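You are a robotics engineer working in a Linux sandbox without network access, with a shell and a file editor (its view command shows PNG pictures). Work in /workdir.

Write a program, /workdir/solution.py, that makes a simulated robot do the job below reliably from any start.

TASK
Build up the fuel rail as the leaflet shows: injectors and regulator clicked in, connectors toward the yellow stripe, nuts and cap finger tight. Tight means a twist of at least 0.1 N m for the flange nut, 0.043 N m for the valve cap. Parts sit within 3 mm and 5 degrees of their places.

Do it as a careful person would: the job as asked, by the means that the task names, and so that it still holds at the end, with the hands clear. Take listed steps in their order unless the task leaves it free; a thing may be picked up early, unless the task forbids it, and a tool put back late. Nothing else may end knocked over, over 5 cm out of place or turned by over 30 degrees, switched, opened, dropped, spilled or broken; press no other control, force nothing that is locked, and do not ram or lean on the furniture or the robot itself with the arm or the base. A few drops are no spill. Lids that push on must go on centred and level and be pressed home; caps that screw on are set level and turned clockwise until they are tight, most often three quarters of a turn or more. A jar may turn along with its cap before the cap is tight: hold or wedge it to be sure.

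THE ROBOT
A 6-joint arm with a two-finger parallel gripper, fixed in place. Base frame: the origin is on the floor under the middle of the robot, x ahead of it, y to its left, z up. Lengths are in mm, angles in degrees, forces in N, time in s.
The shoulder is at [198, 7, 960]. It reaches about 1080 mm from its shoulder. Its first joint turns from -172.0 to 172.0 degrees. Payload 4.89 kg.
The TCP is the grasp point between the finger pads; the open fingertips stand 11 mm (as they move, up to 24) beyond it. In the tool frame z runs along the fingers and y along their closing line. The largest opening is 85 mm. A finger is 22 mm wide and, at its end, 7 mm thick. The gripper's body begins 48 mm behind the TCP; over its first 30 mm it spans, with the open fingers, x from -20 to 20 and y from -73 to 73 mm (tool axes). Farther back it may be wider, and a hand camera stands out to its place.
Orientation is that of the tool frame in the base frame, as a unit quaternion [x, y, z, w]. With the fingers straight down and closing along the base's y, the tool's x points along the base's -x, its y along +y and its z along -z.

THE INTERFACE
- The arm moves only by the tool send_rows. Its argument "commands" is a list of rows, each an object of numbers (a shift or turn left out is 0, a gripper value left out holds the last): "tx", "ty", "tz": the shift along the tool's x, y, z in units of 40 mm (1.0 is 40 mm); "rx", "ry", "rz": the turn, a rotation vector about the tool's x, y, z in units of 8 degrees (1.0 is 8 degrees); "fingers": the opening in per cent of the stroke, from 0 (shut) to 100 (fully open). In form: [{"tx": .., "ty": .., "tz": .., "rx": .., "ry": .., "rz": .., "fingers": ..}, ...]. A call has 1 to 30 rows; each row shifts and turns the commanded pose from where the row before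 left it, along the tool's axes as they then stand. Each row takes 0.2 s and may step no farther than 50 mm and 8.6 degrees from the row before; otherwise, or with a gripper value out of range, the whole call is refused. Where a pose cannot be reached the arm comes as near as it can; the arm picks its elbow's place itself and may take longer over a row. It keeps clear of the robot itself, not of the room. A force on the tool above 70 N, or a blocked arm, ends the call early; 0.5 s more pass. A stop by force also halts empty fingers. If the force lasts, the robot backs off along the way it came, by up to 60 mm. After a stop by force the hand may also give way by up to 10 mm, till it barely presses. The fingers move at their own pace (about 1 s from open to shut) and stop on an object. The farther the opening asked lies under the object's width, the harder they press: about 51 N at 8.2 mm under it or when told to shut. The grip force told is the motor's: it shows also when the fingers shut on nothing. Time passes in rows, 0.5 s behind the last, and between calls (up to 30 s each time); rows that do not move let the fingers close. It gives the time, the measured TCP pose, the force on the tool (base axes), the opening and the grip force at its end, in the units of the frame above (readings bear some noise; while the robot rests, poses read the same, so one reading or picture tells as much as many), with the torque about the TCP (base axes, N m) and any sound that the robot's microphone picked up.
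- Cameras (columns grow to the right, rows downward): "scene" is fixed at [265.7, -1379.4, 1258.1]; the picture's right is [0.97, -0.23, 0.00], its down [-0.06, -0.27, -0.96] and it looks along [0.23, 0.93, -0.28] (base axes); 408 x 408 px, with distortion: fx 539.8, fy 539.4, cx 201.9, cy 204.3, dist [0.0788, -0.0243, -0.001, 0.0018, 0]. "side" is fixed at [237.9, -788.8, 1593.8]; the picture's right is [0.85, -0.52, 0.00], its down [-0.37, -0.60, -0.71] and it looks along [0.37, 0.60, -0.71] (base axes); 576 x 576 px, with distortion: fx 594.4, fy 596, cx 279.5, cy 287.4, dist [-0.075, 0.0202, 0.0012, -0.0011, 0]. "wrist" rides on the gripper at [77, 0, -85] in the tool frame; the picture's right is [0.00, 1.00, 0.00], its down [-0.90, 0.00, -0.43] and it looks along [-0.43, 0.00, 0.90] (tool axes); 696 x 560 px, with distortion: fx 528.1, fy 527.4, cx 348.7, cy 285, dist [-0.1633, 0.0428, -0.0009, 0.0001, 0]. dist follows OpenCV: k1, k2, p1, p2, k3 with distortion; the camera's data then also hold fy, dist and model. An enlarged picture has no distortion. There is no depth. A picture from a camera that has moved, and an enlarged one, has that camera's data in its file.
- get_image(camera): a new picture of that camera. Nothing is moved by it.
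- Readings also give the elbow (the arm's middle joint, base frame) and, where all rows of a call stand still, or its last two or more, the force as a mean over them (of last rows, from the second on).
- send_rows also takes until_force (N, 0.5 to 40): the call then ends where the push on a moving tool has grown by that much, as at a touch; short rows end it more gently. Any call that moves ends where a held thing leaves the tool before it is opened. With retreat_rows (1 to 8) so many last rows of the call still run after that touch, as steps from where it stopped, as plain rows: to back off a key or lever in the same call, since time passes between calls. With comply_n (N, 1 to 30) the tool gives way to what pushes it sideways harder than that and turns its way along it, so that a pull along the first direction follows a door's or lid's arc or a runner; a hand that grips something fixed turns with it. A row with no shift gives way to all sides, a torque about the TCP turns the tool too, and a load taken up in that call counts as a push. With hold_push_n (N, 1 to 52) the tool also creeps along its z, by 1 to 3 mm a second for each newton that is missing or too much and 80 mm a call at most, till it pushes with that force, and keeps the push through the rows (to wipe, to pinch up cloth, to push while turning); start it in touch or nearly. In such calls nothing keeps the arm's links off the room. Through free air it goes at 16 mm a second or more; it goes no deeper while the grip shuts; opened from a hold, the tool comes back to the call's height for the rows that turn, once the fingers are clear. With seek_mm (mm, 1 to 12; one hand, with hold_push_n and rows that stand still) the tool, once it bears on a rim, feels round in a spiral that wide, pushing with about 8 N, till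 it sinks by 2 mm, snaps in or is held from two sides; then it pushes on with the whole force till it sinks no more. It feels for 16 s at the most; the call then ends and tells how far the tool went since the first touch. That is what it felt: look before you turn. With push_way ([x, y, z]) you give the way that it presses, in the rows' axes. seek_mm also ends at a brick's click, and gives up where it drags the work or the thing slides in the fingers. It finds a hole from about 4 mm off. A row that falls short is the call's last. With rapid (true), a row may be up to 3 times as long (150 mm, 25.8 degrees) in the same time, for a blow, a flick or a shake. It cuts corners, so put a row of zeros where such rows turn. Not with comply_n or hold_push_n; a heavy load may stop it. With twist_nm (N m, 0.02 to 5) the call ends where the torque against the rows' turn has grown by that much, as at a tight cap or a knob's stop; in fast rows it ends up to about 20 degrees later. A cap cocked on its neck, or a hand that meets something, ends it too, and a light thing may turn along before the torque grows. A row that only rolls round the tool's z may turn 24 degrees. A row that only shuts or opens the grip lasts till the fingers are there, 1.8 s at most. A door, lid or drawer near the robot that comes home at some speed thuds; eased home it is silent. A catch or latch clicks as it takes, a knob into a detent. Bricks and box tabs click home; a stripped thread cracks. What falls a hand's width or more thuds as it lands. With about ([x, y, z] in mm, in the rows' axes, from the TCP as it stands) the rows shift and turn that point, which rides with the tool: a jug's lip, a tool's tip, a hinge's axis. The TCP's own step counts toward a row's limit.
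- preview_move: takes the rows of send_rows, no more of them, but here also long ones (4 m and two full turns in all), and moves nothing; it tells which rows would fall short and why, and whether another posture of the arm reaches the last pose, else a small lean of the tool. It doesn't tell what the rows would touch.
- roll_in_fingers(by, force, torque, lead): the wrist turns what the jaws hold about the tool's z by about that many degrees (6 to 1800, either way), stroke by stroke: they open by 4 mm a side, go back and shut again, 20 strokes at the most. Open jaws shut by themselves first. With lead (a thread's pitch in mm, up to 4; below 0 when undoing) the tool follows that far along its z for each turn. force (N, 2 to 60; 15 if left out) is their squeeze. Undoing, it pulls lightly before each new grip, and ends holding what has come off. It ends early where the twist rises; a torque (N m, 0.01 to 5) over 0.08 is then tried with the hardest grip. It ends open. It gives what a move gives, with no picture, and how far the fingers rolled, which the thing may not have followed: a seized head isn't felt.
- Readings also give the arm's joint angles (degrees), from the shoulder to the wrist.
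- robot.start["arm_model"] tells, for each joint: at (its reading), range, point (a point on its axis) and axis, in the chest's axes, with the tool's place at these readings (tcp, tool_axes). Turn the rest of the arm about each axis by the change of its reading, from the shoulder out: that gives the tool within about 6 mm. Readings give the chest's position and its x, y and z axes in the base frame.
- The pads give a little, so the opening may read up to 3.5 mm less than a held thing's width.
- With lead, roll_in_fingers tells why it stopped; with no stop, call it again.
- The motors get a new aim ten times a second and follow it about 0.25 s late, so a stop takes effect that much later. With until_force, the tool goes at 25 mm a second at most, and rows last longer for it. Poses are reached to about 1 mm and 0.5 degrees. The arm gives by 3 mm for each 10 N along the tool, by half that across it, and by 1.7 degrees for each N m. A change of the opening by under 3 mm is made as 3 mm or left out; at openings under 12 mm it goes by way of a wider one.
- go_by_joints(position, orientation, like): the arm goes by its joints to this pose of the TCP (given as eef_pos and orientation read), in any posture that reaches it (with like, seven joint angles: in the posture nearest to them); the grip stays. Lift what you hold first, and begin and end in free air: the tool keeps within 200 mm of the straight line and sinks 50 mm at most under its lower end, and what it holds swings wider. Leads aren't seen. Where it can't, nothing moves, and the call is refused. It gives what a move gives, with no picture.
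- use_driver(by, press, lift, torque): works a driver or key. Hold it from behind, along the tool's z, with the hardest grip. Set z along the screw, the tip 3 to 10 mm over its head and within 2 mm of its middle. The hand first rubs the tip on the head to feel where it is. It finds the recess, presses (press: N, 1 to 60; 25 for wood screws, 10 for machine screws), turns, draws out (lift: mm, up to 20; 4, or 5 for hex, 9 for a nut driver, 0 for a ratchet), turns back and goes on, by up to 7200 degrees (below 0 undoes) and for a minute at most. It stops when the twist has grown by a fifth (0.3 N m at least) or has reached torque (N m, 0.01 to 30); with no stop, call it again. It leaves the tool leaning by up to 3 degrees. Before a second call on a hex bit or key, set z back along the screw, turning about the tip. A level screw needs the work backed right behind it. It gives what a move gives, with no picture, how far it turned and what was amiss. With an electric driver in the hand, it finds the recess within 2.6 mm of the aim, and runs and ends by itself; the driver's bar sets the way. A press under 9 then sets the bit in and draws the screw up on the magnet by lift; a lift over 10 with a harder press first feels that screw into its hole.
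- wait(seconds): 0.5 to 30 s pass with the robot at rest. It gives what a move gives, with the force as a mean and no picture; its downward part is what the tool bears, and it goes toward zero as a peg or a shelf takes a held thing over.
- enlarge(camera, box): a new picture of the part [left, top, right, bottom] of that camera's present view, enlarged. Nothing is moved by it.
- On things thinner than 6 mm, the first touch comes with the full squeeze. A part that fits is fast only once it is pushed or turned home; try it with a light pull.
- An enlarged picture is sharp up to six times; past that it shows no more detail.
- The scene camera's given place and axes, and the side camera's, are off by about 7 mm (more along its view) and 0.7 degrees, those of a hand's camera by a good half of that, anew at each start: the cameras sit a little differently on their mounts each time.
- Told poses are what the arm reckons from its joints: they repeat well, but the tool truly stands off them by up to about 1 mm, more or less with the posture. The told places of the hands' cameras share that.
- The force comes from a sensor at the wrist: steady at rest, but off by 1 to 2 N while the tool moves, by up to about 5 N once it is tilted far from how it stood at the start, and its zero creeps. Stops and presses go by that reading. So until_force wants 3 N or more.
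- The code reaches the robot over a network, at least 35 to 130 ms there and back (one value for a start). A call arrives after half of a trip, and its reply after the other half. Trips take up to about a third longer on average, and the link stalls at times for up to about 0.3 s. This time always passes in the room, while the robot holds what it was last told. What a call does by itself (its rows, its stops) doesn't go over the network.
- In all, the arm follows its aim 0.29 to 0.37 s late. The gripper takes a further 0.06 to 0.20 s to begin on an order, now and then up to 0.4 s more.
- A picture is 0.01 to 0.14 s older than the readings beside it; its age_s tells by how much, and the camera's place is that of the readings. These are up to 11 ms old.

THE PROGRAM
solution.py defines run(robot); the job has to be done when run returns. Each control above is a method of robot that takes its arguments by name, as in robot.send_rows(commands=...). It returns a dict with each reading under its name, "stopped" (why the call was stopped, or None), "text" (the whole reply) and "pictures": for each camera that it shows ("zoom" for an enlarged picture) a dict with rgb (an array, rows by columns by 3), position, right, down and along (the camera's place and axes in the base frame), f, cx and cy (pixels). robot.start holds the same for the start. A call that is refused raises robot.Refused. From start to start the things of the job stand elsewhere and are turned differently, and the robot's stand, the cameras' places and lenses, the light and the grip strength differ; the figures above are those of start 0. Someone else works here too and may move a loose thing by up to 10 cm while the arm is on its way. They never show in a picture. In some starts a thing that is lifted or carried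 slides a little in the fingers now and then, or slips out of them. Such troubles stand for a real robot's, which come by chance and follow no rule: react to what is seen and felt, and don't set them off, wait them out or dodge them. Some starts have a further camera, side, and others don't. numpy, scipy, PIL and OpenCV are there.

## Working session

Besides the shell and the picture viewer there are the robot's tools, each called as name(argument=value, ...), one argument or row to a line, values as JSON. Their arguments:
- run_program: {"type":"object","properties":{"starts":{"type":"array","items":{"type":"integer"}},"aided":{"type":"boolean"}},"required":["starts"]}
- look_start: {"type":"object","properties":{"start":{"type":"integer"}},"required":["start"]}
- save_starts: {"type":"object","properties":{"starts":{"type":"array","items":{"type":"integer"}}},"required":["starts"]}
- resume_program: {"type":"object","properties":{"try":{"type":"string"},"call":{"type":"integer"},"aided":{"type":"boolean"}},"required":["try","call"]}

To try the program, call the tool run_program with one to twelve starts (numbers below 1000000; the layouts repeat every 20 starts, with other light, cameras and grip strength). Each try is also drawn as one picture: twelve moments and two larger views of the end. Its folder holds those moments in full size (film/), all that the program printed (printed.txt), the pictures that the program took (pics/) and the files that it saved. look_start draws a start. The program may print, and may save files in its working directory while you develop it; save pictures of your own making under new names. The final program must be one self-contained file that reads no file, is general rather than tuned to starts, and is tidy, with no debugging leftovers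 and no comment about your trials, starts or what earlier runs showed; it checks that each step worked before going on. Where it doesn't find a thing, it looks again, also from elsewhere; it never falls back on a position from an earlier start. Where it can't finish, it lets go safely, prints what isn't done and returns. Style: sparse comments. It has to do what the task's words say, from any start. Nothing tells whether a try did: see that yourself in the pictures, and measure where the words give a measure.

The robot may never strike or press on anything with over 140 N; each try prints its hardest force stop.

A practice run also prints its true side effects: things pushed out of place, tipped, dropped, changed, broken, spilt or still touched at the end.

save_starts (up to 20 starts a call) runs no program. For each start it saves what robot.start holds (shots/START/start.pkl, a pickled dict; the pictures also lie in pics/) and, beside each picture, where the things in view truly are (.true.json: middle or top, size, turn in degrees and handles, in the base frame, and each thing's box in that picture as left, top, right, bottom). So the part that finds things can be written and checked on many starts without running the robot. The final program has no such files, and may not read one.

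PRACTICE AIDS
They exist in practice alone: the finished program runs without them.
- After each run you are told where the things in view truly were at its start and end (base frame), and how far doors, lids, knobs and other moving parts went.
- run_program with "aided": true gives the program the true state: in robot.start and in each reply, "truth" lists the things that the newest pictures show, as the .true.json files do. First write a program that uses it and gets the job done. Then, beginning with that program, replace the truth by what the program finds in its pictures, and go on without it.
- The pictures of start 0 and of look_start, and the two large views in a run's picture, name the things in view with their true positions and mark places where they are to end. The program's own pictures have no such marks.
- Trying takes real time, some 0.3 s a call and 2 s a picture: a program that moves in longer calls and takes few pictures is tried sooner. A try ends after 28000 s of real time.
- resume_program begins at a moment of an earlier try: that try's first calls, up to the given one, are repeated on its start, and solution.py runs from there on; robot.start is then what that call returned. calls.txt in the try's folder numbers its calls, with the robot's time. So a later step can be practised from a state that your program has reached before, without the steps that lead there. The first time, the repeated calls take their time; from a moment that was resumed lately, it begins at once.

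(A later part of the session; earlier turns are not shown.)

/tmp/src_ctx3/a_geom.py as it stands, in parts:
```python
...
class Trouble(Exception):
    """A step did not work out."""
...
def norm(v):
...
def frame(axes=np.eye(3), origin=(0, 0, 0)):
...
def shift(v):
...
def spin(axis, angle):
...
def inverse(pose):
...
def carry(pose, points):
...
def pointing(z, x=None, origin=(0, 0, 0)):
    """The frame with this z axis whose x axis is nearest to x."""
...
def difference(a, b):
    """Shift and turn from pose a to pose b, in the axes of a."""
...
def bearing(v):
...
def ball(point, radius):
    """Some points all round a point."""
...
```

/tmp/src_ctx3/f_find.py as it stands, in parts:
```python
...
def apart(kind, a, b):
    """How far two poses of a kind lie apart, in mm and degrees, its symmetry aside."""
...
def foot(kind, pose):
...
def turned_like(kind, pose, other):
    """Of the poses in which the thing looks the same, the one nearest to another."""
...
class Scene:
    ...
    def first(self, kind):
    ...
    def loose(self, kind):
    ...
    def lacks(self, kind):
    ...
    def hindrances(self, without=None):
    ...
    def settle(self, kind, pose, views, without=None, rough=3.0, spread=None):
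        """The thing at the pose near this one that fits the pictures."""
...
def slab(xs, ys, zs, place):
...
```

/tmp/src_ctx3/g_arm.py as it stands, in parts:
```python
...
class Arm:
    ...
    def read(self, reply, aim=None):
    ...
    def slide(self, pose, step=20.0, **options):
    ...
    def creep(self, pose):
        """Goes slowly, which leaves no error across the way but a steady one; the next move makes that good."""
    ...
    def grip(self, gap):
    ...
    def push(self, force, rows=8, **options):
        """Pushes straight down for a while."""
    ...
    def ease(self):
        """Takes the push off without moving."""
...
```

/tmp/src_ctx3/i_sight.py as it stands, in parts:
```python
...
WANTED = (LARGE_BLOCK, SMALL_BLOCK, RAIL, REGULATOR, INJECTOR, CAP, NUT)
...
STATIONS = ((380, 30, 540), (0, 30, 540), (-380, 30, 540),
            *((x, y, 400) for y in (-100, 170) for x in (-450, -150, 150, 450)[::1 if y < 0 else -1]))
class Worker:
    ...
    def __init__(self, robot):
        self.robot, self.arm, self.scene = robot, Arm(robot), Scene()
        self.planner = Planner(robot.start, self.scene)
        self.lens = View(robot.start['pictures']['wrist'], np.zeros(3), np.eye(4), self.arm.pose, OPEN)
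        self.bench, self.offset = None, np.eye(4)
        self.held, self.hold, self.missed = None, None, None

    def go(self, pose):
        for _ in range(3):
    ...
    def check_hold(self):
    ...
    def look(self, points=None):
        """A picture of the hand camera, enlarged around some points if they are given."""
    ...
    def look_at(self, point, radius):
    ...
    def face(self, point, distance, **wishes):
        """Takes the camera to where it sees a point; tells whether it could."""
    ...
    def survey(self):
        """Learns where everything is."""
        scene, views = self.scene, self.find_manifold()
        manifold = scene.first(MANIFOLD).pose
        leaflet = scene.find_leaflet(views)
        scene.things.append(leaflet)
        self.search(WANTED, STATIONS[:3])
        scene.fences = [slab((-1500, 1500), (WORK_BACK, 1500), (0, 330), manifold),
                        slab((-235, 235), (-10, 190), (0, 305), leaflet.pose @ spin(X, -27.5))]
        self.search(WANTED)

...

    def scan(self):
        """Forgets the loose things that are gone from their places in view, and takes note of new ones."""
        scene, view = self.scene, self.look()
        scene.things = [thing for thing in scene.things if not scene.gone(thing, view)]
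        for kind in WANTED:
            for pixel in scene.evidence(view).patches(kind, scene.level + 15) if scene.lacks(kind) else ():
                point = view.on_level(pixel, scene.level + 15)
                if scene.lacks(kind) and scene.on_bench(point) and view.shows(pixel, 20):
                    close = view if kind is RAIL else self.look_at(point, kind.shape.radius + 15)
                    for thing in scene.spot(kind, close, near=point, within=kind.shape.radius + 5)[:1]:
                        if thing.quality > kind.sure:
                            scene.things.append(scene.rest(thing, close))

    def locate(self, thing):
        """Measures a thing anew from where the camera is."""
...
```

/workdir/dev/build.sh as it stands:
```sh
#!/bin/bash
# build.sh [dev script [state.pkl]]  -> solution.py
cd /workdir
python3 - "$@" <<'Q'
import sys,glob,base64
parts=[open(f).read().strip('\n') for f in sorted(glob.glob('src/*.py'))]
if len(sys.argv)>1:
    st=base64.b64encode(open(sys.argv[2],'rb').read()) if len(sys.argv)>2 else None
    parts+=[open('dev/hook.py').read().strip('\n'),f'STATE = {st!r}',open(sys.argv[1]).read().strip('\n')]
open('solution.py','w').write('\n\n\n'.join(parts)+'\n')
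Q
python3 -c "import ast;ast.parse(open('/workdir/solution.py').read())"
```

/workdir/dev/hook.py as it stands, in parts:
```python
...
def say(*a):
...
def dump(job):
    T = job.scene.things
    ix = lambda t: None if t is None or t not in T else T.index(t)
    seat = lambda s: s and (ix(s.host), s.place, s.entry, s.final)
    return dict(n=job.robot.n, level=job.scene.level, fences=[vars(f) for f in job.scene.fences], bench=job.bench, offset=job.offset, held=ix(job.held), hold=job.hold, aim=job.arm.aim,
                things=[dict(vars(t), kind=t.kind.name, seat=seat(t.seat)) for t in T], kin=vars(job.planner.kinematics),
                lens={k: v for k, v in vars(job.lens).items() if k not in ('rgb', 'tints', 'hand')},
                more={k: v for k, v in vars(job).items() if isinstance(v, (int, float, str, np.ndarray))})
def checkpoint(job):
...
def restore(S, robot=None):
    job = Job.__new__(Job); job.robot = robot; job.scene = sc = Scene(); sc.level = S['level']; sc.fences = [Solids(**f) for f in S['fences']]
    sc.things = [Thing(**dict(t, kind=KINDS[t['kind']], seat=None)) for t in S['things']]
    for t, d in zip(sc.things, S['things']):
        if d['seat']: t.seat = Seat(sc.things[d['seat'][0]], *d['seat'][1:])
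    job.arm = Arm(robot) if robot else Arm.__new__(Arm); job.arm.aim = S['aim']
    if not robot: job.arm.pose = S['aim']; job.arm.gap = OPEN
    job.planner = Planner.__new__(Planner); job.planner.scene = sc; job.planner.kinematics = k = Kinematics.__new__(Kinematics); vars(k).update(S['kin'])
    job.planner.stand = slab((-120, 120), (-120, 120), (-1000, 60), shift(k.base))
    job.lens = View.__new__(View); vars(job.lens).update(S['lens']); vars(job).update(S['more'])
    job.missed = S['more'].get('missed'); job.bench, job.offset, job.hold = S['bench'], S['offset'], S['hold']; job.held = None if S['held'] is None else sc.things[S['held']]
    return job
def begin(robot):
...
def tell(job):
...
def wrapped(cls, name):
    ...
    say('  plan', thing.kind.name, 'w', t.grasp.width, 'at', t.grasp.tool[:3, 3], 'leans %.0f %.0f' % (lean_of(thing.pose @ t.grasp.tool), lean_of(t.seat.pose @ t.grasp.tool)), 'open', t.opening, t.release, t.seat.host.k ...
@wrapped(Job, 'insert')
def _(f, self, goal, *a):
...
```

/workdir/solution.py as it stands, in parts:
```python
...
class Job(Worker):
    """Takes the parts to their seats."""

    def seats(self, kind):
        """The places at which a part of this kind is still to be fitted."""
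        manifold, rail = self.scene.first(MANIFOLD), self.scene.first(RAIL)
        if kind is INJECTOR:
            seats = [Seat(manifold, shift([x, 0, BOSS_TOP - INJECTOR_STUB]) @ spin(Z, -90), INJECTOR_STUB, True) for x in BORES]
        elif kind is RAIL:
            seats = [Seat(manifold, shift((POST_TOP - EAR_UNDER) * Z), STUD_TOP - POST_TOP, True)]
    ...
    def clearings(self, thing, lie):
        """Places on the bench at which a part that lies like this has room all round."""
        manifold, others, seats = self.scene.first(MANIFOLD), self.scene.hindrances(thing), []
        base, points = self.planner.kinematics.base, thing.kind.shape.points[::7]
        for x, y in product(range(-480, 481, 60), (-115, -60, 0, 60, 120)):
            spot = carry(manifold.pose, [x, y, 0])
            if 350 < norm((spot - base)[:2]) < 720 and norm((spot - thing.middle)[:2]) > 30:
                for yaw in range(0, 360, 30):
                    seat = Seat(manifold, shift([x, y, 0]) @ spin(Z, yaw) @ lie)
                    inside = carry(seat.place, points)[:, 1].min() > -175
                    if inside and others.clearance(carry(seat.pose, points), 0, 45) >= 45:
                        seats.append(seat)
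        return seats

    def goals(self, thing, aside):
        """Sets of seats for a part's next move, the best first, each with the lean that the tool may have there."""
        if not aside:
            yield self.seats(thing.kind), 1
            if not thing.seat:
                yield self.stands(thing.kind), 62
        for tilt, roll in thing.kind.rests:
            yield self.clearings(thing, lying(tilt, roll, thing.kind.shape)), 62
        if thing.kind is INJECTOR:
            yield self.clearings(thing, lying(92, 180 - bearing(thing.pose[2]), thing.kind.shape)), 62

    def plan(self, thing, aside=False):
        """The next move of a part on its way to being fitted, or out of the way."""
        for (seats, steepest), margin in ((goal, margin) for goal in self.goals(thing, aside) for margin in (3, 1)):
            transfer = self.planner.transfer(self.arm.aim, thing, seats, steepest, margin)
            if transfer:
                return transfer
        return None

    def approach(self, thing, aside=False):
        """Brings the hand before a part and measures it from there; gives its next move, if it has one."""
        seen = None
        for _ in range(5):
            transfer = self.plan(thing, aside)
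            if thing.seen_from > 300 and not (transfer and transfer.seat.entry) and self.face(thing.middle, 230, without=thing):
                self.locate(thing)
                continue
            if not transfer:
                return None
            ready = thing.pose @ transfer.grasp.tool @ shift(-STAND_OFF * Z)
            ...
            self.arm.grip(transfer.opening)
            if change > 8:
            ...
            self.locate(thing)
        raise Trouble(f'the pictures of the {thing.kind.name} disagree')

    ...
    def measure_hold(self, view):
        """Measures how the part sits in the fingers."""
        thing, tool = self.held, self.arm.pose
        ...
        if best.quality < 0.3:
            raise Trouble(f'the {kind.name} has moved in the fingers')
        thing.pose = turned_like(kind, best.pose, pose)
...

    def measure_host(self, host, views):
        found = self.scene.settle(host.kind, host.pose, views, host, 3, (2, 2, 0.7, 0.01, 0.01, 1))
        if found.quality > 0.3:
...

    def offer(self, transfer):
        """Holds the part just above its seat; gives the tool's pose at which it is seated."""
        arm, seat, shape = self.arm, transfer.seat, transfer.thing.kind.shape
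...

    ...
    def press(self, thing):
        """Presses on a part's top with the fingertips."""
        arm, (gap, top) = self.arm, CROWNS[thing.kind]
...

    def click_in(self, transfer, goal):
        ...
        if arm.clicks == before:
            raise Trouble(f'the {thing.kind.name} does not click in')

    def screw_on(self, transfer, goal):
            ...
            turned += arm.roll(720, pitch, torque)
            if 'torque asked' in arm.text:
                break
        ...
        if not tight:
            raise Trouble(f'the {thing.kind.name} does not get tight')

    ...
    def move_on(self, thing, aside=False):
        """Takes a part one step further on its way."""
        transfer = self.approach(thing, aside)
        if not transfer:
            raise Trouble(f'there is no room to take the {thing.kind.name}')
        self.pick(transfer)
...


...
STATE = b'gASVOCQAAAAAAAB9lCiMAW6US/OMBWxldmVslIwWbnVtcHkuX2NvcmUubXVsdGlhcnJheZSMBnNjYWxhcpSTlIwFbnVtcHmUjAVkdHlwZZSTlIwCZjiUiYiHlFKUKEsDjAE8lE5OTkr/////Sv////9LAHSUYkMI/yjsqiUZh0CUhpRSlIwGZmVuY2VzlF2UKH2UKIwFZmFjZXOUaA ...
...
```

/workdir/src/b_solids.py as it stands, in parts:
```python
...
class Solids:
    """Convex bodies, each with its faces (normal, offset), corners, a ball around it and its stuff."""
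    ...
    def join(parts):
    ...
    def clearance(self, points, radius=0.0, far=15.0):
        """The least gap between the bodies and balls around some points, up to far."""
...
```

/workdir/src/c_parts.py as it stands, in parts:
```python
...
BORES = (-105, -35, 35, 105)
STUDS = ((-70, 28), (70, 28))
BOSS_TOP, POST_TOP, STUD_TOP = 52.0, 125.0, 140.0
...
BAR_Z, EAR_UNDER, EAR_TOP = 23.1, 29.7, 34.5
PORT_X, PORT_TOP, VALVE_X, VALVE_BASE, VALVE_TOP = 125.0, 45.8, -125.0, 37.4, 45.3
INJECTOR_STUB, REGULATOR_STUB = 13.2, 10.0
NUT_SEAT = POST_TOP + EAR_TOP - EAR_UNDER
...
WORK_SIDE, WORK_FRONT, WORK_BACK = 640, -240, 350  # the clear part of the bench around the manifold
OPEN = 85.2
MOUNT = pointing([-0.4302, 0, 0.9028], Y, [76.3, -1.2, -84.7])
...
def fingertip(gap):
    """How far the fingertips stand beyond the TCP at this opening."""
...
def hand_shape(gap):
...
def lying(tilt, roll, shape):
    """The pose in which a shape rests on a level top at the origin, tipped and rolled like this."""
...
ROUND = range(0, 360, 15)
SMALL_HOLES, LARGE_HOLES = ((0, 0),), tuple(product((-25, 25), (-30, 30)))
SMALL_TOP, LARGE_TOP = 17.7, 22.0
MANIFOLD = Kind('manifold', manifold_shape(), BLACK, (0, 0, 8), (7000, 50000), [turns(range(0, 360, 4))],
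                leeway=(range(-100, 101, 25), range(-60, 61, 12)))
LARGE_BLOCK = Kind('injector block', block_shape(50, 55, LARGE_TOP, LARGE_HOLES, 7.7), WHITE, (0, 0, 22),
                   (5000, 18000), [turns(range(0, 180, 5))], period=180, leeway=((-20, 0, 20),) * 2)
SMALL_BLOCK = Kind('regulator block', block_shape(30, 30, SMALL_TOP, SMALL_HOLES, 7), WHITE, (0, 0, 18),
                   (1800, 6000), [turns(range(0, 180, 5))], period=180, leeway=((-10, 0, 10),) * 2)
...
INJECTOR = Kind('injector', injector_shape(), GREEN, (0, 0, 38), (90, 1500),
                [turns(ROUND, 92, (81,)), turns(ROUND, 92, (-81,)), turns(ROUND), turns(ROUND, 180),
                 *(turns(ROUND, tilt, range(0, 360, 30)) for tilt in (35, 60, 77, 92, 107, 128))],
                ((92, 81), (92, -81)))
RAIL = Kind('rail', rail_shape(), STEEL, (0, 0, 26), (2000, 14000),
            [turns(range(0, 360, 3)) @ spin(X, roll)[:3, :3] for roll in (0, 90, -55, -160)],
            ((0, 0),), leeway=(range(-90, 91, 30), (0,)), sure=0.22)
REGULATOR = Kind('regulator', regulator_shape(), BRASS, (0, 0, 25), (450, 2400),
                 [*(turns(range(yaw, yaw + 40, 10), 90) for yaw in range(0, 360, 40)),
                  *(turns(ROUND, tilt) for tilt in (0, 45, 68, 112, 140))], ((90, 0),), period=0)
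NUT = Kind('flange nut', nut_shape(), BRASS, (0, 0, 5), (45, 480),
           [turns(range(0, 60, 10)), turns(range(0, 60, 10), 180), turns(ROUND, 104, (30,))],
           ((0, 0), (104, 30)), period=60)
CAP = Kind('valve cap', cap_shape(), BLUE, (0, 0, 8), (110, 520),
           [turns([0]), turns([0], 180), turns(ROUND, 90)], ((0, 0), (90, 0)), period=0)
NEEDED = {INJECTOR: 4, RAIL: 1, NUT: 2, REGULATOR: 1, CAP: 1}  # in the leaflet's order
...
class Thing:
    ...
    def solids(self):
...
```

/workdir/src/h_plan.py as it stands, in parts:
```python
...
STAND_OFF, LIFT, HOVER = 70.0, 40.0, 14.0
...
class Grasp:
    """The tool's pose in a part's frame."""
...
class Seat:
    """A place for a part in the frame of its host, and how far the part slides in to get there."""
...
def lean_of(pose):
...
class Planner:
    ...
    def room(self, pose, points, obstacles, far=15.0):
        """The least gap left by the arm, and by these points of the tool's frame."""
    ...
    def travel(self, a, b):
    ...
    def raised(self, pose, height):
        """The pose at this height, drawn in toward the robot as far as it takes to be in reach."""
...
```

View /tmp/a.png

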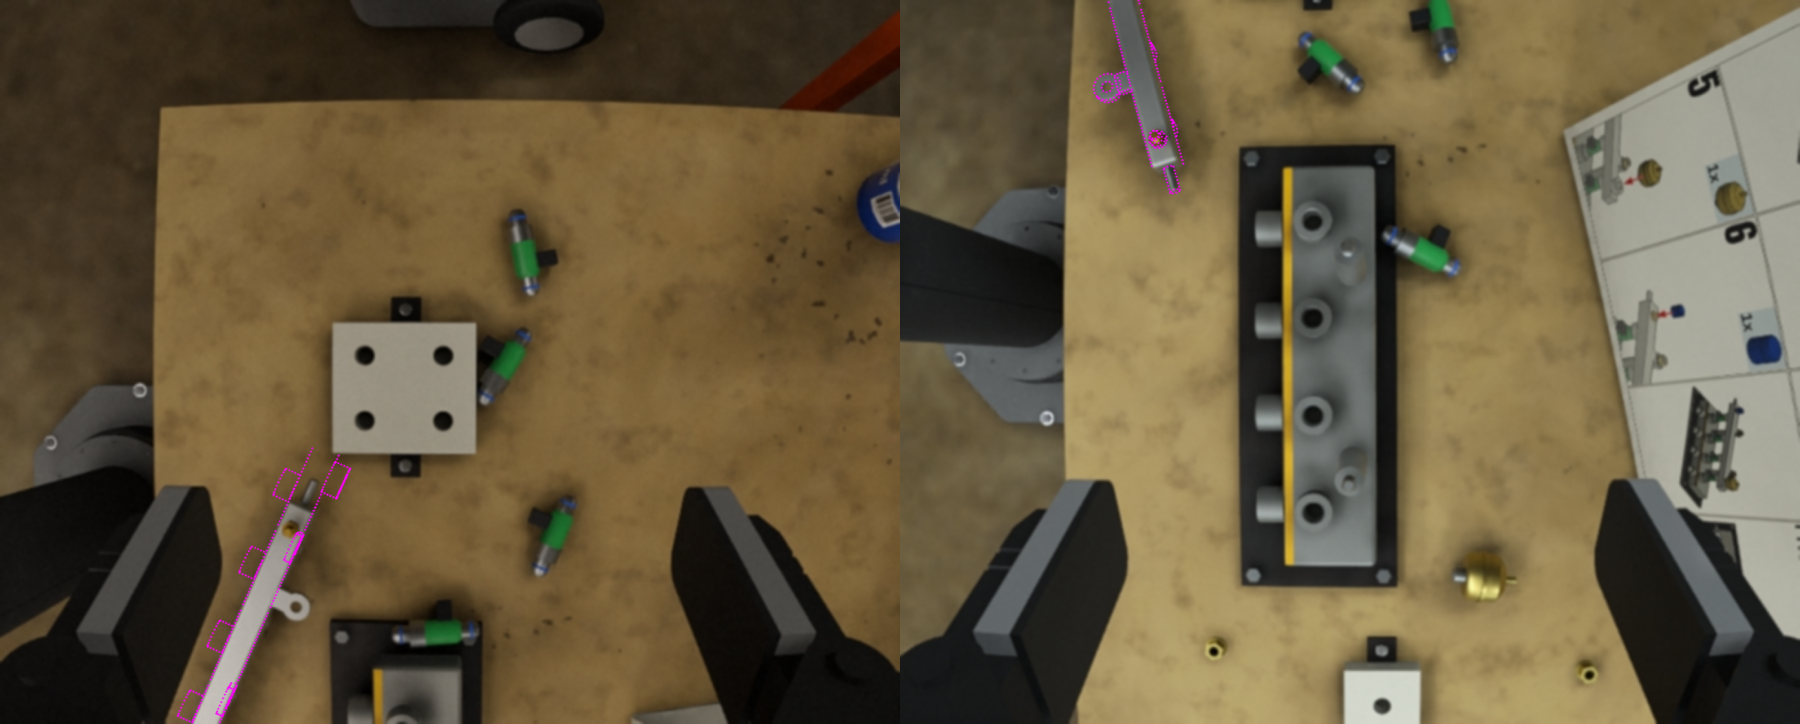

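```bash
cd /workdir && cat > src/j_job.py <<'Q'
# ---------------------------------------------------------------- handling

# The opening of the fingers for pressing on a part, and the height at which they meet it.
CROWNS = {INJECTOR: (0, 68), REGULATOR: (13, 40)}
# How far a screwed part sinks in a turn, the turn that it takes in all, and the torque to which it is tightened.
THREADS = {NUT: (1.25, 2160, 0.2), CAP: (1.5, 1080, 0.08)}
# How far a held part is expected to be off, in shifts and turns along its own axes.
SWAY = {INJECTOR: (3, 3, 3, 4, 4, 6), REGULATOR: (3, 3, 3, 4, 4, 1), RAIL: (3, 0.7, 2, 0.2, 2, 0.7),
        NUT: (2, 2, 1, 1.5, 1.5, 3), CAP: (2, 2, 1, 1.5, 1.5, 1)}
SETBACKS = 8


class Job(Worker):
    """Takes the parts to their seats."""

    def seats(self, thing):
        """The places at which a part can be fitted."""
        kind, manifold, rail = thing.kind, self.scene.first(MANIFOLD), self.scene.first(RAIL)
        if kind is INJECTOR:
            seats = [Seat(manifold, shift([x, 0, BOSS_TOP - INJECTOR_STUB]) @ spin(Z, -90), INJECTOR_STUB, True) for x in BORES]
        elif kind is RAIL:
            seats = [Seat(manifold, shift((POST_TOP - EAR_UNDER) * Z), STUD_TOP - POST_TOP, True)]
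        else:
            host, spots, entry = {
                NUT: (manifold, [(x, y, NUT_SEAT) for x, y in STUDS], STUD_TOP - NUT_SEAT),
                REGULATOR: (rail, [(PORT_X, 0, PORT_TOP - REGULATOR_STUB)], REGULATOR_STUB),
                CAP: (rail, [(VALVE_X, 0, VALVE_BASE)], VALVE_TOP - VALVE_BASE)}[kind]
            seats = [Seat(host, shift(spot) @ spin(Z, yaw), entry, True) for spot, yaw in product(spots, range(0, 360, 30))]
        return self.vacant(seats, thing)

    def stands(self, thing):
        """The holes of the white block in which a part can be stood up."""
        block, holes, top, stub = {
            INJECTOR: (LARGE_BLOCK, LARGE_HOLES, LARGE_TOP, INJECTOR_STUB),
            REGULATOR: (SMALL_BLOCK, SMALL_HOLES, SMALL_TOP, REGULATOR_STUB)}.get(thing.kind, (None, (), 0, 0))
        host = self.scene.first(block)
        return self.vacant([Seat(host, shift([x, y, top - stub]) @ spin(Z, yaw), stub)
                            for (x, y), yaw in product(holes, ROUND) if host], thing)

    def vacant(self, seats, thing):
        others = Solids.join([other.solids for other in self.scene.things if other is not thing
                              and other.kind.rests and (other.kind is thing.kind or not other.fitted)])
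        points = thing.kind.shape.points[::5]
        return [seat for seat in seats if others.clearance(carry(seat.pose, points), 0, 1) > 0]

    def clearings(self, thing, lie):
        """Places on the bench at which a part that lies like this has room all round."""
        manifold, others = self.scene.first(MANIFOLD), self.scene.hindrances(thing)
        base, points = self.planner.kinematics.base, thing.kind.shape.points[::7]
        seats = [Seat(manifold, shift([x, y, 0]) @ spin(Z, yaw) @ lie)
                 for x, y, yaw in product(range(-480, 481, 60), (-115, -60, 0, 60, 120), range(0, 360, 30))
                 if 380 < norm((carry(manifold.pose, [x, y, 0]) - base)[:2]) < 720
                 and norm((carry(manifold.pose, [x, y, 0]) - thing.middle)[:2]) > 30]
        seats = [seat for seat in seats if carry(seat.place, points)[:, 1].min() > -175]
        rooms = [others.clearance(carry(seat.pose, points), 0, 70) for seat in seats]
        for least in (70, 45, 20):
            yield [seat for seat, room in zip(seats, rooms) if room >= least]

    def goals(self, thing, aside):
        """Sets of seats for a part's next move, the best first, each with the lean that the tool may have there."""
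        if not aside:
            yield self.seats(thing), 1
            if not thing.seat:
                yield self.stands(thing), 62
        rests = list(thing.kind.rests)
        if thing.kind is INJECTOR:
            rests.append((92, 180 - bearing(thing.pose[2])))
        for tilt, roll in rests:
            for seats in self.clearings(thing, lying(tilt, roll, thing.kind.shape)):
                yield seats, 62

    def plan(self, thing, aside=False):
        """The next move of a part on its way to being fitted, or out of the way."""
        for (seats, steepest), margin in ((goal, margin) for goal in self.goals(thing, aside) for margin in (3, 1)):
            transfer = self.planner.transfer(self.arm.aim, thing, seats, steepest, margin)
            if transfer:
                return transfer
        return None

    def approach(self, thing, aside):
        """Brings the hand before a part and measures it from there; gives its next move."""
        seen = None
        for _ in range(6):
            transfer = self.plan(thing, aside)
            if thing.seen_from > 300 and not (transfer and transfer.seat.entry) and self.face(thing.middle, 230, without=thing):
                self.locate(thing)
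                continue
            if not transfer:
                raise Trouble(f'there is no room to take the {thing.kind.name}')
            ready = thing.pose @ transfer.grasp.tool @ shift(-STAND_OFF * Z)
            change = np.inf if seen is None else np.abs(difference(seen, ready)).max()
            self.arm.grip(transfer.opening)
            if change > 8:
                self.go(ready)
            if change < 20:
                return transfer
            seen = self.arm.pose
            self.locate(thing)
        raise Trouble(f'the pictures of the {thing.kind.name} disagree')

    def pick(self, transfer):
        arm, thing, grasp = self.arm, transfer.thing, transfer.grasp
        tool = thing.pose @ grasp.tool
        rise, thing.seat = LIFT + (thing.seat.entry if thing.seat else 0), None
        thing.tried += (grasp,)
        arm.slide(tool @ shift(-50 * Z))
        there = arm.slide(tool, until_force=8) or difference(arm.pose, tool)[2] < 2
        if there:
            arm.grip(0)
        if not there or abs(arm.gap - grasp.width) > 5:
            arm.grip(transfer.opening)
            arm.slide(tool @ shift(-STAND_OFF * Z))
            thing.seen_from = np.inf
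            raise Trouble(f'the {thing.kind.name} is not where the fingers sought it')
        self.held, self.hold = thing, inverse(arm.pose) @ thing.pose
        arm.slide(shift(rise * Z) @ arm.aim)
        self.check_hold()

    def measure_hold(self, view):
        """Measures how the part sits in the fingers."""
        thing, tool = self.held, self.arm.pose
        kind, pose = thing.kind, tool @ self.hold
        found = [self.scene.settle(kind, pose, [view], thing, 3, SWAY[kind])]
        if found[0].quality < 0.5:
            moves = [shift(step * axis) for axis in (X, Z) for step in (-10, -5, 5, 10)]
            moves += [spin(Y, turn) for turn in (-25, -12, 12, 25)]
            pivot = tool @ shift((fingertip(self.arm.gap) - 8) * Z)
            found += [self.scene.settle(kind, pivot @ move @ inverse(pivot) @ pose, [view], thing, 3, SWAY[kind]) for move in moves]
        best = max(found, key=lambda t: t.merit)
        if best.quality < 0.3:
            raise Trouble(f'the {kind.name} has moved in the fingers')
        self.hold = inverse(tool) @ turned_like(kind, best.pose, pose)

    def measure_host(self, host, views):
        found = self.scene.settle(host.kind, host.pose, views, self.held, host, 3, (2, 2, 0.7, 0.01, 0.01, 1))
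        if found.quality > 0.3:
            host.pose = found.pose

    def offer(self, seat):
        """Holds the part just above its seat; gives the tool's pose at which it is seated."""
        arm, thing, shape = self.arm, self.held, self.held.kind.shape
        for _ in range(3):
            before = self.hold
            self.go(shift((seat.entry + HOVER) * Z) @ seat.pose @ inverse(self.hold))
            self.check_hold()
            close = self.look(np.vstack([ball(carry(arm.pose @ self.hold, shape.middle), shape.radius + 6),
                                         ball(carry(seat.pose, seat.entry * Z), 12)]))
            self.measure_hold(close)
            thing.pose = arm.pose @ self.hold
            if np.abs(difference(before, self.hold)).max() < 4:
                break
        if seat.entry:
            self.measure_host(seat.host, [close, self.look()])
        goal = seat.pose @ inverse(self.hold)
        if self.planner.room(goal, hand_shape(round(arm.gap)).points, self.scene.obstacles(thing)) < -1.5:
            raise Trouble(f'the {thing.kind.name} sits badly in the fingers')
        arm.slide(shift((seat.entry + 10) * Z) @ goal)
        arm.creep(shift((seat.entry + 3) * Z) @ goal)
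        self.check_hold()
        return goal

    def insert(self, seat):
        """Brings the part into its seat, feeling for the way in if need be; gives the tool's pose at which it is seated."""
        arm, kind = self.arm, self.held.kind
        gentle = seat.final and kind in THREADS
        short = seat.entry - 1 if gentle else 2 if kind is RAIL else 3
        for _ in range(3):
            goal = self.offer(seat)
            arm.slide(shift(-3 * Z) @ goal, until_force=5 if gentle else 8)
            for options in ({}, {'seek_mm': 3}):
                if arm.pose[2, 3] > goal[2, 3] + short and seat.entry:
                    arm.push(6 if gentle else 12, **options)
            self.check_hold()
            if arm.pose[2, 3] < goal[2, 3] + short + 1 or not seat.entry:
                return goal
            arm.ease()
            arm.slide(shift((seat.entry + HOVER) * Z) @ goal)
        raise Trouble(f'the {kind.name} does not go in')

    def leave(self, seat, release):
        arm, thing = self.arm, self.held
        arm.ease()
        thing.pose, thing.seat, thing.tried = seat.pose, seat if seat.entry else None, ()
        arm.grip(release)
        self.held = None
        arm.slide(arm.aim @ shift(-STAND_OFF * Z))

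    def press(self, thing):
        """Presses on a part's top with the fingertips."""
        arm, (gap, top) = self.arm, CROWNS[thing.kind]
        tool = pointing(-Z, arm.aim[:3, 0], carry(thing.pose, (top + fingertip(gap)) * Z))
        arm.grip(gap)
        self.go(shift(15 * Z) @ tool)
        arm.slide(shift(-4 * Z) @ tool, until_force=8)
        arm.push(52, 14)
        arm.ease()
        arm.slide(shift(30 * Z) @ tool)

    def click_in(self, transfer, before):
        arm, thing = self.arm, transfer.thing
        if arm.clicks == before:
            arm.push(28, 10)
        self.leave(transfer.seat, transfer.release)
        self.verify(thing)
        for _ in range(3):
            if arm.clicks == before:
                self.press(thing)
        if arm.clicks == before:
            thing.seat = None
            raise Trouble(f'the {thing.kind.name} does not click in')

    def screw_on(self, transfer, goal):
        arm, thing, seat = self.arm, transfer.thing, transfer.seat
        lead, whole, torque = THREADS[thing.kind]
        depth = -(goal[2, 3] - seat.pose[2, 3])
        turned, tight = 0, 0

        def centre():
            left = lead * max(whole - turned, 0) / 360
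            arm.slide(pointing(-Z, arm.pose[:3, 0], seat.pose[:3, 3] + (left + 0.5 - depth) * Z))

        if lean_of(goal) > 2.5 or norm((goal - seat.pose)[:2, 3]) > 2:
            arm.ease()
            arm.grip(transfer.grasp.width + 8)
            depth = -transfer.grasp.tool[2, 3]
            centre()
        while tight < 2 and turned < whole + 1500:
            step = arm.roll(360, lead, torque)
            turned += step
            if arm.gap < 6:
                arm.slide(shift(LIFT * Z) @ arm.pose)
                self.check_hold()
            tight = (tight if step < 45 else 0) + 1 if 'torque asked' in (arm.stopped or '') else 0
            if step < 1 and not tight:
                break
            centre()
        if tight and turned < 0.6 * whole:
            arm.roll(-turned - 360, lead, 2 * torque)
            arm.grip(0)
            self.hold = inverse(arm.pose) @ shift((arm.pose[2, 3] + depth - seat.pose[2, 3]) * Z) @ seat.pose
            raise Trouble(f'the {thing.kind.name} binds on its thread')
        self.leave(seat, transfer.release)
        self.verify(thing)
        if not tight:
            thing.seat = None
            raise Trouble(f'the {thing.kind.name} does not get tight')

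    def verify(self, thing):
        """Looks, if need be also from elsewhere, whether a part is in its seat."""
        kind, eyes = thing.kind, []
        for _ in range(3):
            view = self.look_at(thing.middle, kind.shape.radius + 8)
            found = max((self.scene.settle(kind, thing.pose @ spin(Z, roll), [view], thing, 2, (1, 1, 3, 1.5, 1.5, 10))
                         for roll in ((0, 20, 40) if kind is NUT else (0,))), key=lambda t: t.merit)
            distance, turn = apart(kind, thing.pose, found.pose)
            if found.quality > 0.3 and distance < 2.7 and (turn < 4.5 or kind is NUT):
                return found
            eyes.append(view.eye)
            self.face(thing.middle, 150 + 1.5 * kind.shape.radius, unlike=eyes, without=thing)
        thing.seat, thing.seen_from = None, np.inf
        raise Trouble(f'the {kind.name} is not in its seat')

    def move_on(self, thing, aside=False):
        """Takes a part one step further on its way."""
        transfer = self.approach(thing, aside)
        self.pick(transfer)
        seat, clicks = transfer.seat, self.arm.clicks
        goal = self.insert(seat)
        if not seat.final:
            self.leave(seat, transfer.release)
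        elif thing.kind in THREADS:
            self.screw_on(transfer, goal)
        elif thing.kind is RAIL:
            self.arm.push(20)
            self.leave(seat, transfer.release)
            self.verify(thing)
        else:
            self.click_in(transfer, clicks)
        thing.fitted = seat.final

    def put_down(self):
        """Sets what the hand holds on a free spot of the bench, as it hangs in the fingers."""
        arm, thing = self.arm, self.held
        arm.ease()
        stuck = not arm.slide(shift(LIFT * Z) @ arm.aim, until_force=30) and arm.force[2] < -10
        self.check_hold()
        thing.pose, thing.seen_from = arm.pose @ self.hold, np.inf
        grasp, release = Grasp(inverse(self.hold), arm.gap, 0), arm.gap + 10
        lie = frame(thing.pose[:3, :3]) @ shift(-thing.kind.shape.middle)
        lie = shift((25 - foot(thing.kind, lie)) * Z) @ lie
        hand, obstacles = hand_shape(round(release)).points, self.scene.obstacles(thing)
        tools = (tool for seats in self.clearings(thing, lie)
                 for tool in sorted((seat.pose @ grasp.tool for seat in seats), key=lambda tool: self.planner.travel(arm.aim, tool)))
        tool = None if stuck else next((tool for tool in tools if self.planner.room(tool, hand, obstacles) > 12), None)
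        if tool is not None:
            self.go(tool)
            arm.slide(shift(-45 * Z) @ tool, until_force=5)
            self.check_hold()
        self.leave(Seat(thing, inverse(thing.pose) @ arm.pose @ self.hold), release)

    def advance(self, kind):
        """Moves a part of this kind a step on, or something that is in its way."""
        scene = self.scene
        if self.held:
            self.put_down()
        if self.missed is not None or not scene.loose(kind):
            self.search(WANTED, self.missed)
        things = sorted(scene.loose(kind), key=lambda t: (len(t.tried), not t.seat, norm(t.middle - self.arm.pose[:3, 3])))
        if not things:
            raise Trouble(f'a {kind.name} is not to be found')
        choice = None
        for thing in things:
            transfer = self.plan(thing)
            if transfer and (transfer.seat.entry or not choice):
                choice = thing
            if transfer and transfer.seat.entry:
                break
        choice = choice or next((thing for thing in things if thing.seen_from > 300), None)
        if choice:
            return self.move_on(choice)
        spots = np.vstack([carry(things[0].pose, kind.shape.points), carry(scene.first(MANIFOLD).pose, [(x, 0, 50) for x in BORES])])
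        gaps = {t: t.solids.clearance(spots, 0, 100) for t in scene.things if t.kind.rests and not t.fitted and t is not things[0]}
        for other in sorted(gaps, key=gaps.get):
            if gaps[other] < 60 and self.plan(other, aside=True):
                return self.move_on(other, aside=True)
        things[0].seen_from = np.inf
        raise Trouble(f'there is no room to take the {kind.name}')

    def left(self, kind):
        return NEEDED[kind] - sum(thing.kind is kind and thing.fitted for thing in self.scene.things)

    def fit(self, kind):
        """Fits all parts of a kind, and starts over with a part when a step goes wrong."""
        setbacks = 0
        for _ in range(6 * NEEDED[kind] + 3 * SETBACKS):
            left = self.left(kind)
            if not left:
                return
            try:
                self.advance(kind)
            except (Trouble, self.robot.Refused) as trouble:
                print(f'Setback: {trouble}.')
                setbacks += 1
                if setbacks > SETBACKS:
                    raise
            if self.left(kind) < left:
                setbacks = 0
        raise Trouble(f'the {kind.name} gets no nearer to its seat')

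    def stand_back(self):
        if self.held:
            self.put_down()
        self.go(self.planner.raised(self.arm.aim, self.scene.level + 330))
        self.arm.grip(OPEN)


def run(robot):
    job = Job(robot)
    try:
        job.survey()
        for kind in NEEDED:
            job.fit(kind)
    except (Trouble, robot.Refused) as trouble:
        print(f'Stopped: {trouble}.')
    try:
        job.stand_back()
    except (Trouble, robot.Refused) as trouble:
        print(f'Could not stand back: {trouble}.')
    undone = [f'{job.left(kind)} x {kind.name}' for kind in NEEDED if job.left(kind)]
    print('Not fitted: ' + ', '.join(undone) if undone else 'The fuel rail is built up.')
Q
python3 - <<'Q'
def sub(f,a,b,n=1):
    s=open(f).read(); assert s.count(a)>=1,(f,a); open(f,'w').write(s.replace(a,b) if n==0 else s.replace(a,b,n))
sub('src/j_job.py','views, self.held, host, 3,','views, host, 3,')
f='src/i_sight.py'
sub(f,'''        self.held, self.hold, self.missed = None, None, None
''','''        self.held, self.hold, self.missed = None, None, None
        self.eyes = {station: [] for station in STATIONS}
''')
s=open(f).read()
a=s.index('        self.search(WANTED, STATIONS[:3])'); b=s.index('    def scan(self)')
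s=s[:a]+'''        for station in STATIONS[:3]:
            self.visit(station)
        scene.fences = [slab((-1500, 1500), (WORK_BACK, 1500), (0, 330), manifold),
                        slab((-235, 235), (-10, 190), (0, 305), leaflet.pose @ spin(X, -27.5))]
        self.search(WANTED, stations=STATIONS[3:])

    def visit(self, station):
        """Looks at a stretch of the bench, each time from another side."""
        scene, manifold, eyes = self.scene, self.scene.first(MANIFOLD).pose, self.eyes.get(station, [])
        if self.face(carry(manifold, [*station[:2], 0]), station[2], unlike=eyes[-3:],
                     yaws=bearing(manifold[:3, 0]) + np.arange(0, 360, 90)):
            eyes.append((self.arm.pose @ MOUNT)[:3, 3])
            self.scan()
        rail = scene.first(RAIL)
        if rail and not rail.fitted and rail.seen_from > 450 and self.face(rail.middle, 420, without=rail):
            scene.things.remove(rail)
            self.scan()

    def search(self, kinds, near=None, stations=STATIONS):
        """Looks over the bench, first around a point, until all things of these kinds are known."""
        if near is not None:
            spot = carry(inverse(self.scene.first(MANIFOLD).pose), near)[:2]
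            stations = [(*spot, 420), *sorted(stations, key=lambda station: norm(station[:2] - spot))]
        self.missed = None
        for station in stations:
            if any(self.scene.lacks(kind) for kind in kinds):
                self.visit(station)

'''+s[b:]
open(f,'w').write(s)

f='dev/hook.py'
sub(f,"more={k: v for k, v in vars(job).items() if isinstance(v, (int, float, str, np.ndarray))})","more={k: v for k, v in vars(job).items() if isinstance(v, (int, float, str, np.ndarray, dict))})")
sub(f,"seat=seat(t.seat)) for t in T]","seat=seat(t.seat), tried=[vars(g) for g in t.tried]) for t in T]")
sub(f,"seat=None)) for t in S['things']]","seat=None, tried=tuple(Grasp(**g) for g in t.get('tried', ())))) for t in S['things']]")
sub(f,"vars(job).update(S['more'])","job.eyes = {s: [] for s in STATIONS}; vars(job).update(S['more'])")
s=open(f).read()
a=s.index("@wrapped(Job, 'insert')")
s=s[:a]+'''@wrapped(Job, 'offer')
def _(f, self, seat):
    goal = f(self, seat); say('  above', self.arm.pose[:3, 3] - goal[:3, 3], 'lean %.1f' % lean_of(goal)); return goal
@wrapped(Job, 'insert')
def _(f, self, seat):
    goal = f(self, seat); say('  left', self.arm.pose[:3, 3] - goal[:3, 3]); return goal
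@wrapped(Worker, 'scan')
def _(f, self):
    old = list(self.scene.things); t0 = time.process_time(); f(self); T = self.scene.things
    say('  scan', self.robot.n, 'new', [(t.kind.name, round(t.quality, 2)) for t in T if t not in old], 'gone', [t.kind.name for t in old if t not in T], '%.1fs' % (time.process_time() - t0))
@wrapped(Job, 'survey')
def _(f, self):
    if not STATE: f(self); tell(self)
@wrapped(Job, 'advance')
def _(f, self, kind):
    checkpoint(self)
    try: return f(self, kind)
    except Exception as e:
        say('#!', type(e).__name__, e); raise
'''
open(f,'w').write(s)
open('dev/x_all.py','w').write('''_run, _Job = run, Job
def run(robot):
    global Job
    job = begin(robot); Job = lambda r: job
    try: _run(job.robot)
    except Exception: print(traceback.format_exc()); say(traceback.format_exc())
    finally: Job = _Job
    print('robot time', job.robot.last['time_s'], 'calls', job.robot.n)
''')
Q
sed -i 's/@wrapped(Job, .survey.)/@wrapped(Worker, "survey")/' dev/hook.py
dev/build.sh dev/x_all.py
```

```text
(no output)
```

run_program(
  starts=[0],
)

```text
start 0: the program ran to its end; ended at 1147 s after 378 calls; force stops 0; side effects: none; picture: runs/018_start0/film.png
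truly, at the start (base frame, mm): fuel rail middle [582.0, 102.0, 763.0], turned -11.0 degrees; green injector middle [664.0, 11.0, 753.0], turned 86.0 degrees; green injector middle [506.0, -239.0, 749.0], turned -16.0 degrees; green injector middle [812.0, 228.0, 749.0], turned 16.0 degrees; green injector middle [499.0, -116.0, 749.0], turned -40.0 degrees; flange nut middle [729.0, -248.0, 745.0], turned 107.0 degrees; flange nut middle [752.0, -479.0, 745.0], turned 52.0 degrees; pressure regulator middle [610.0, -404.0, 759.0], turned 149.0 degrees; valve cap middle [792.0, -400.0, 748.0], turned -31.0 degrees
truly, at the end (base frame, mm): fuel rail middle [622.0, -160.0, 859.0], turned -90.0 degrees; green injector middle [603.0, -135.0, 812.0], turned -91.0 degrees; green injector middle [603.0, -205.0, 812.0], turned -89.0 degrees; green injector middle [603.0, -275.0, 812.0], turned -88.0 degrees; green injector middle [603.0, -65.0, 812.0], turned -89.0 degrees; flange nut middle [638.0, -240.0, 875.0], turned 73.0 degrees; flange nut middle [638.0, -100.0, 875.0], turned 47.0 degrees; pressure regulator middle [609.0, -295.0, 897.0], turned -120.0 degrees; valve cap middle [609.0, -45.0, 882.0], turned -14.0 degrees; leaflet middle [941.0, -82.0, 873.0], turned -83.0 degrees
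The fuel rail is built up.
robot time 1147.2 calls 378
```

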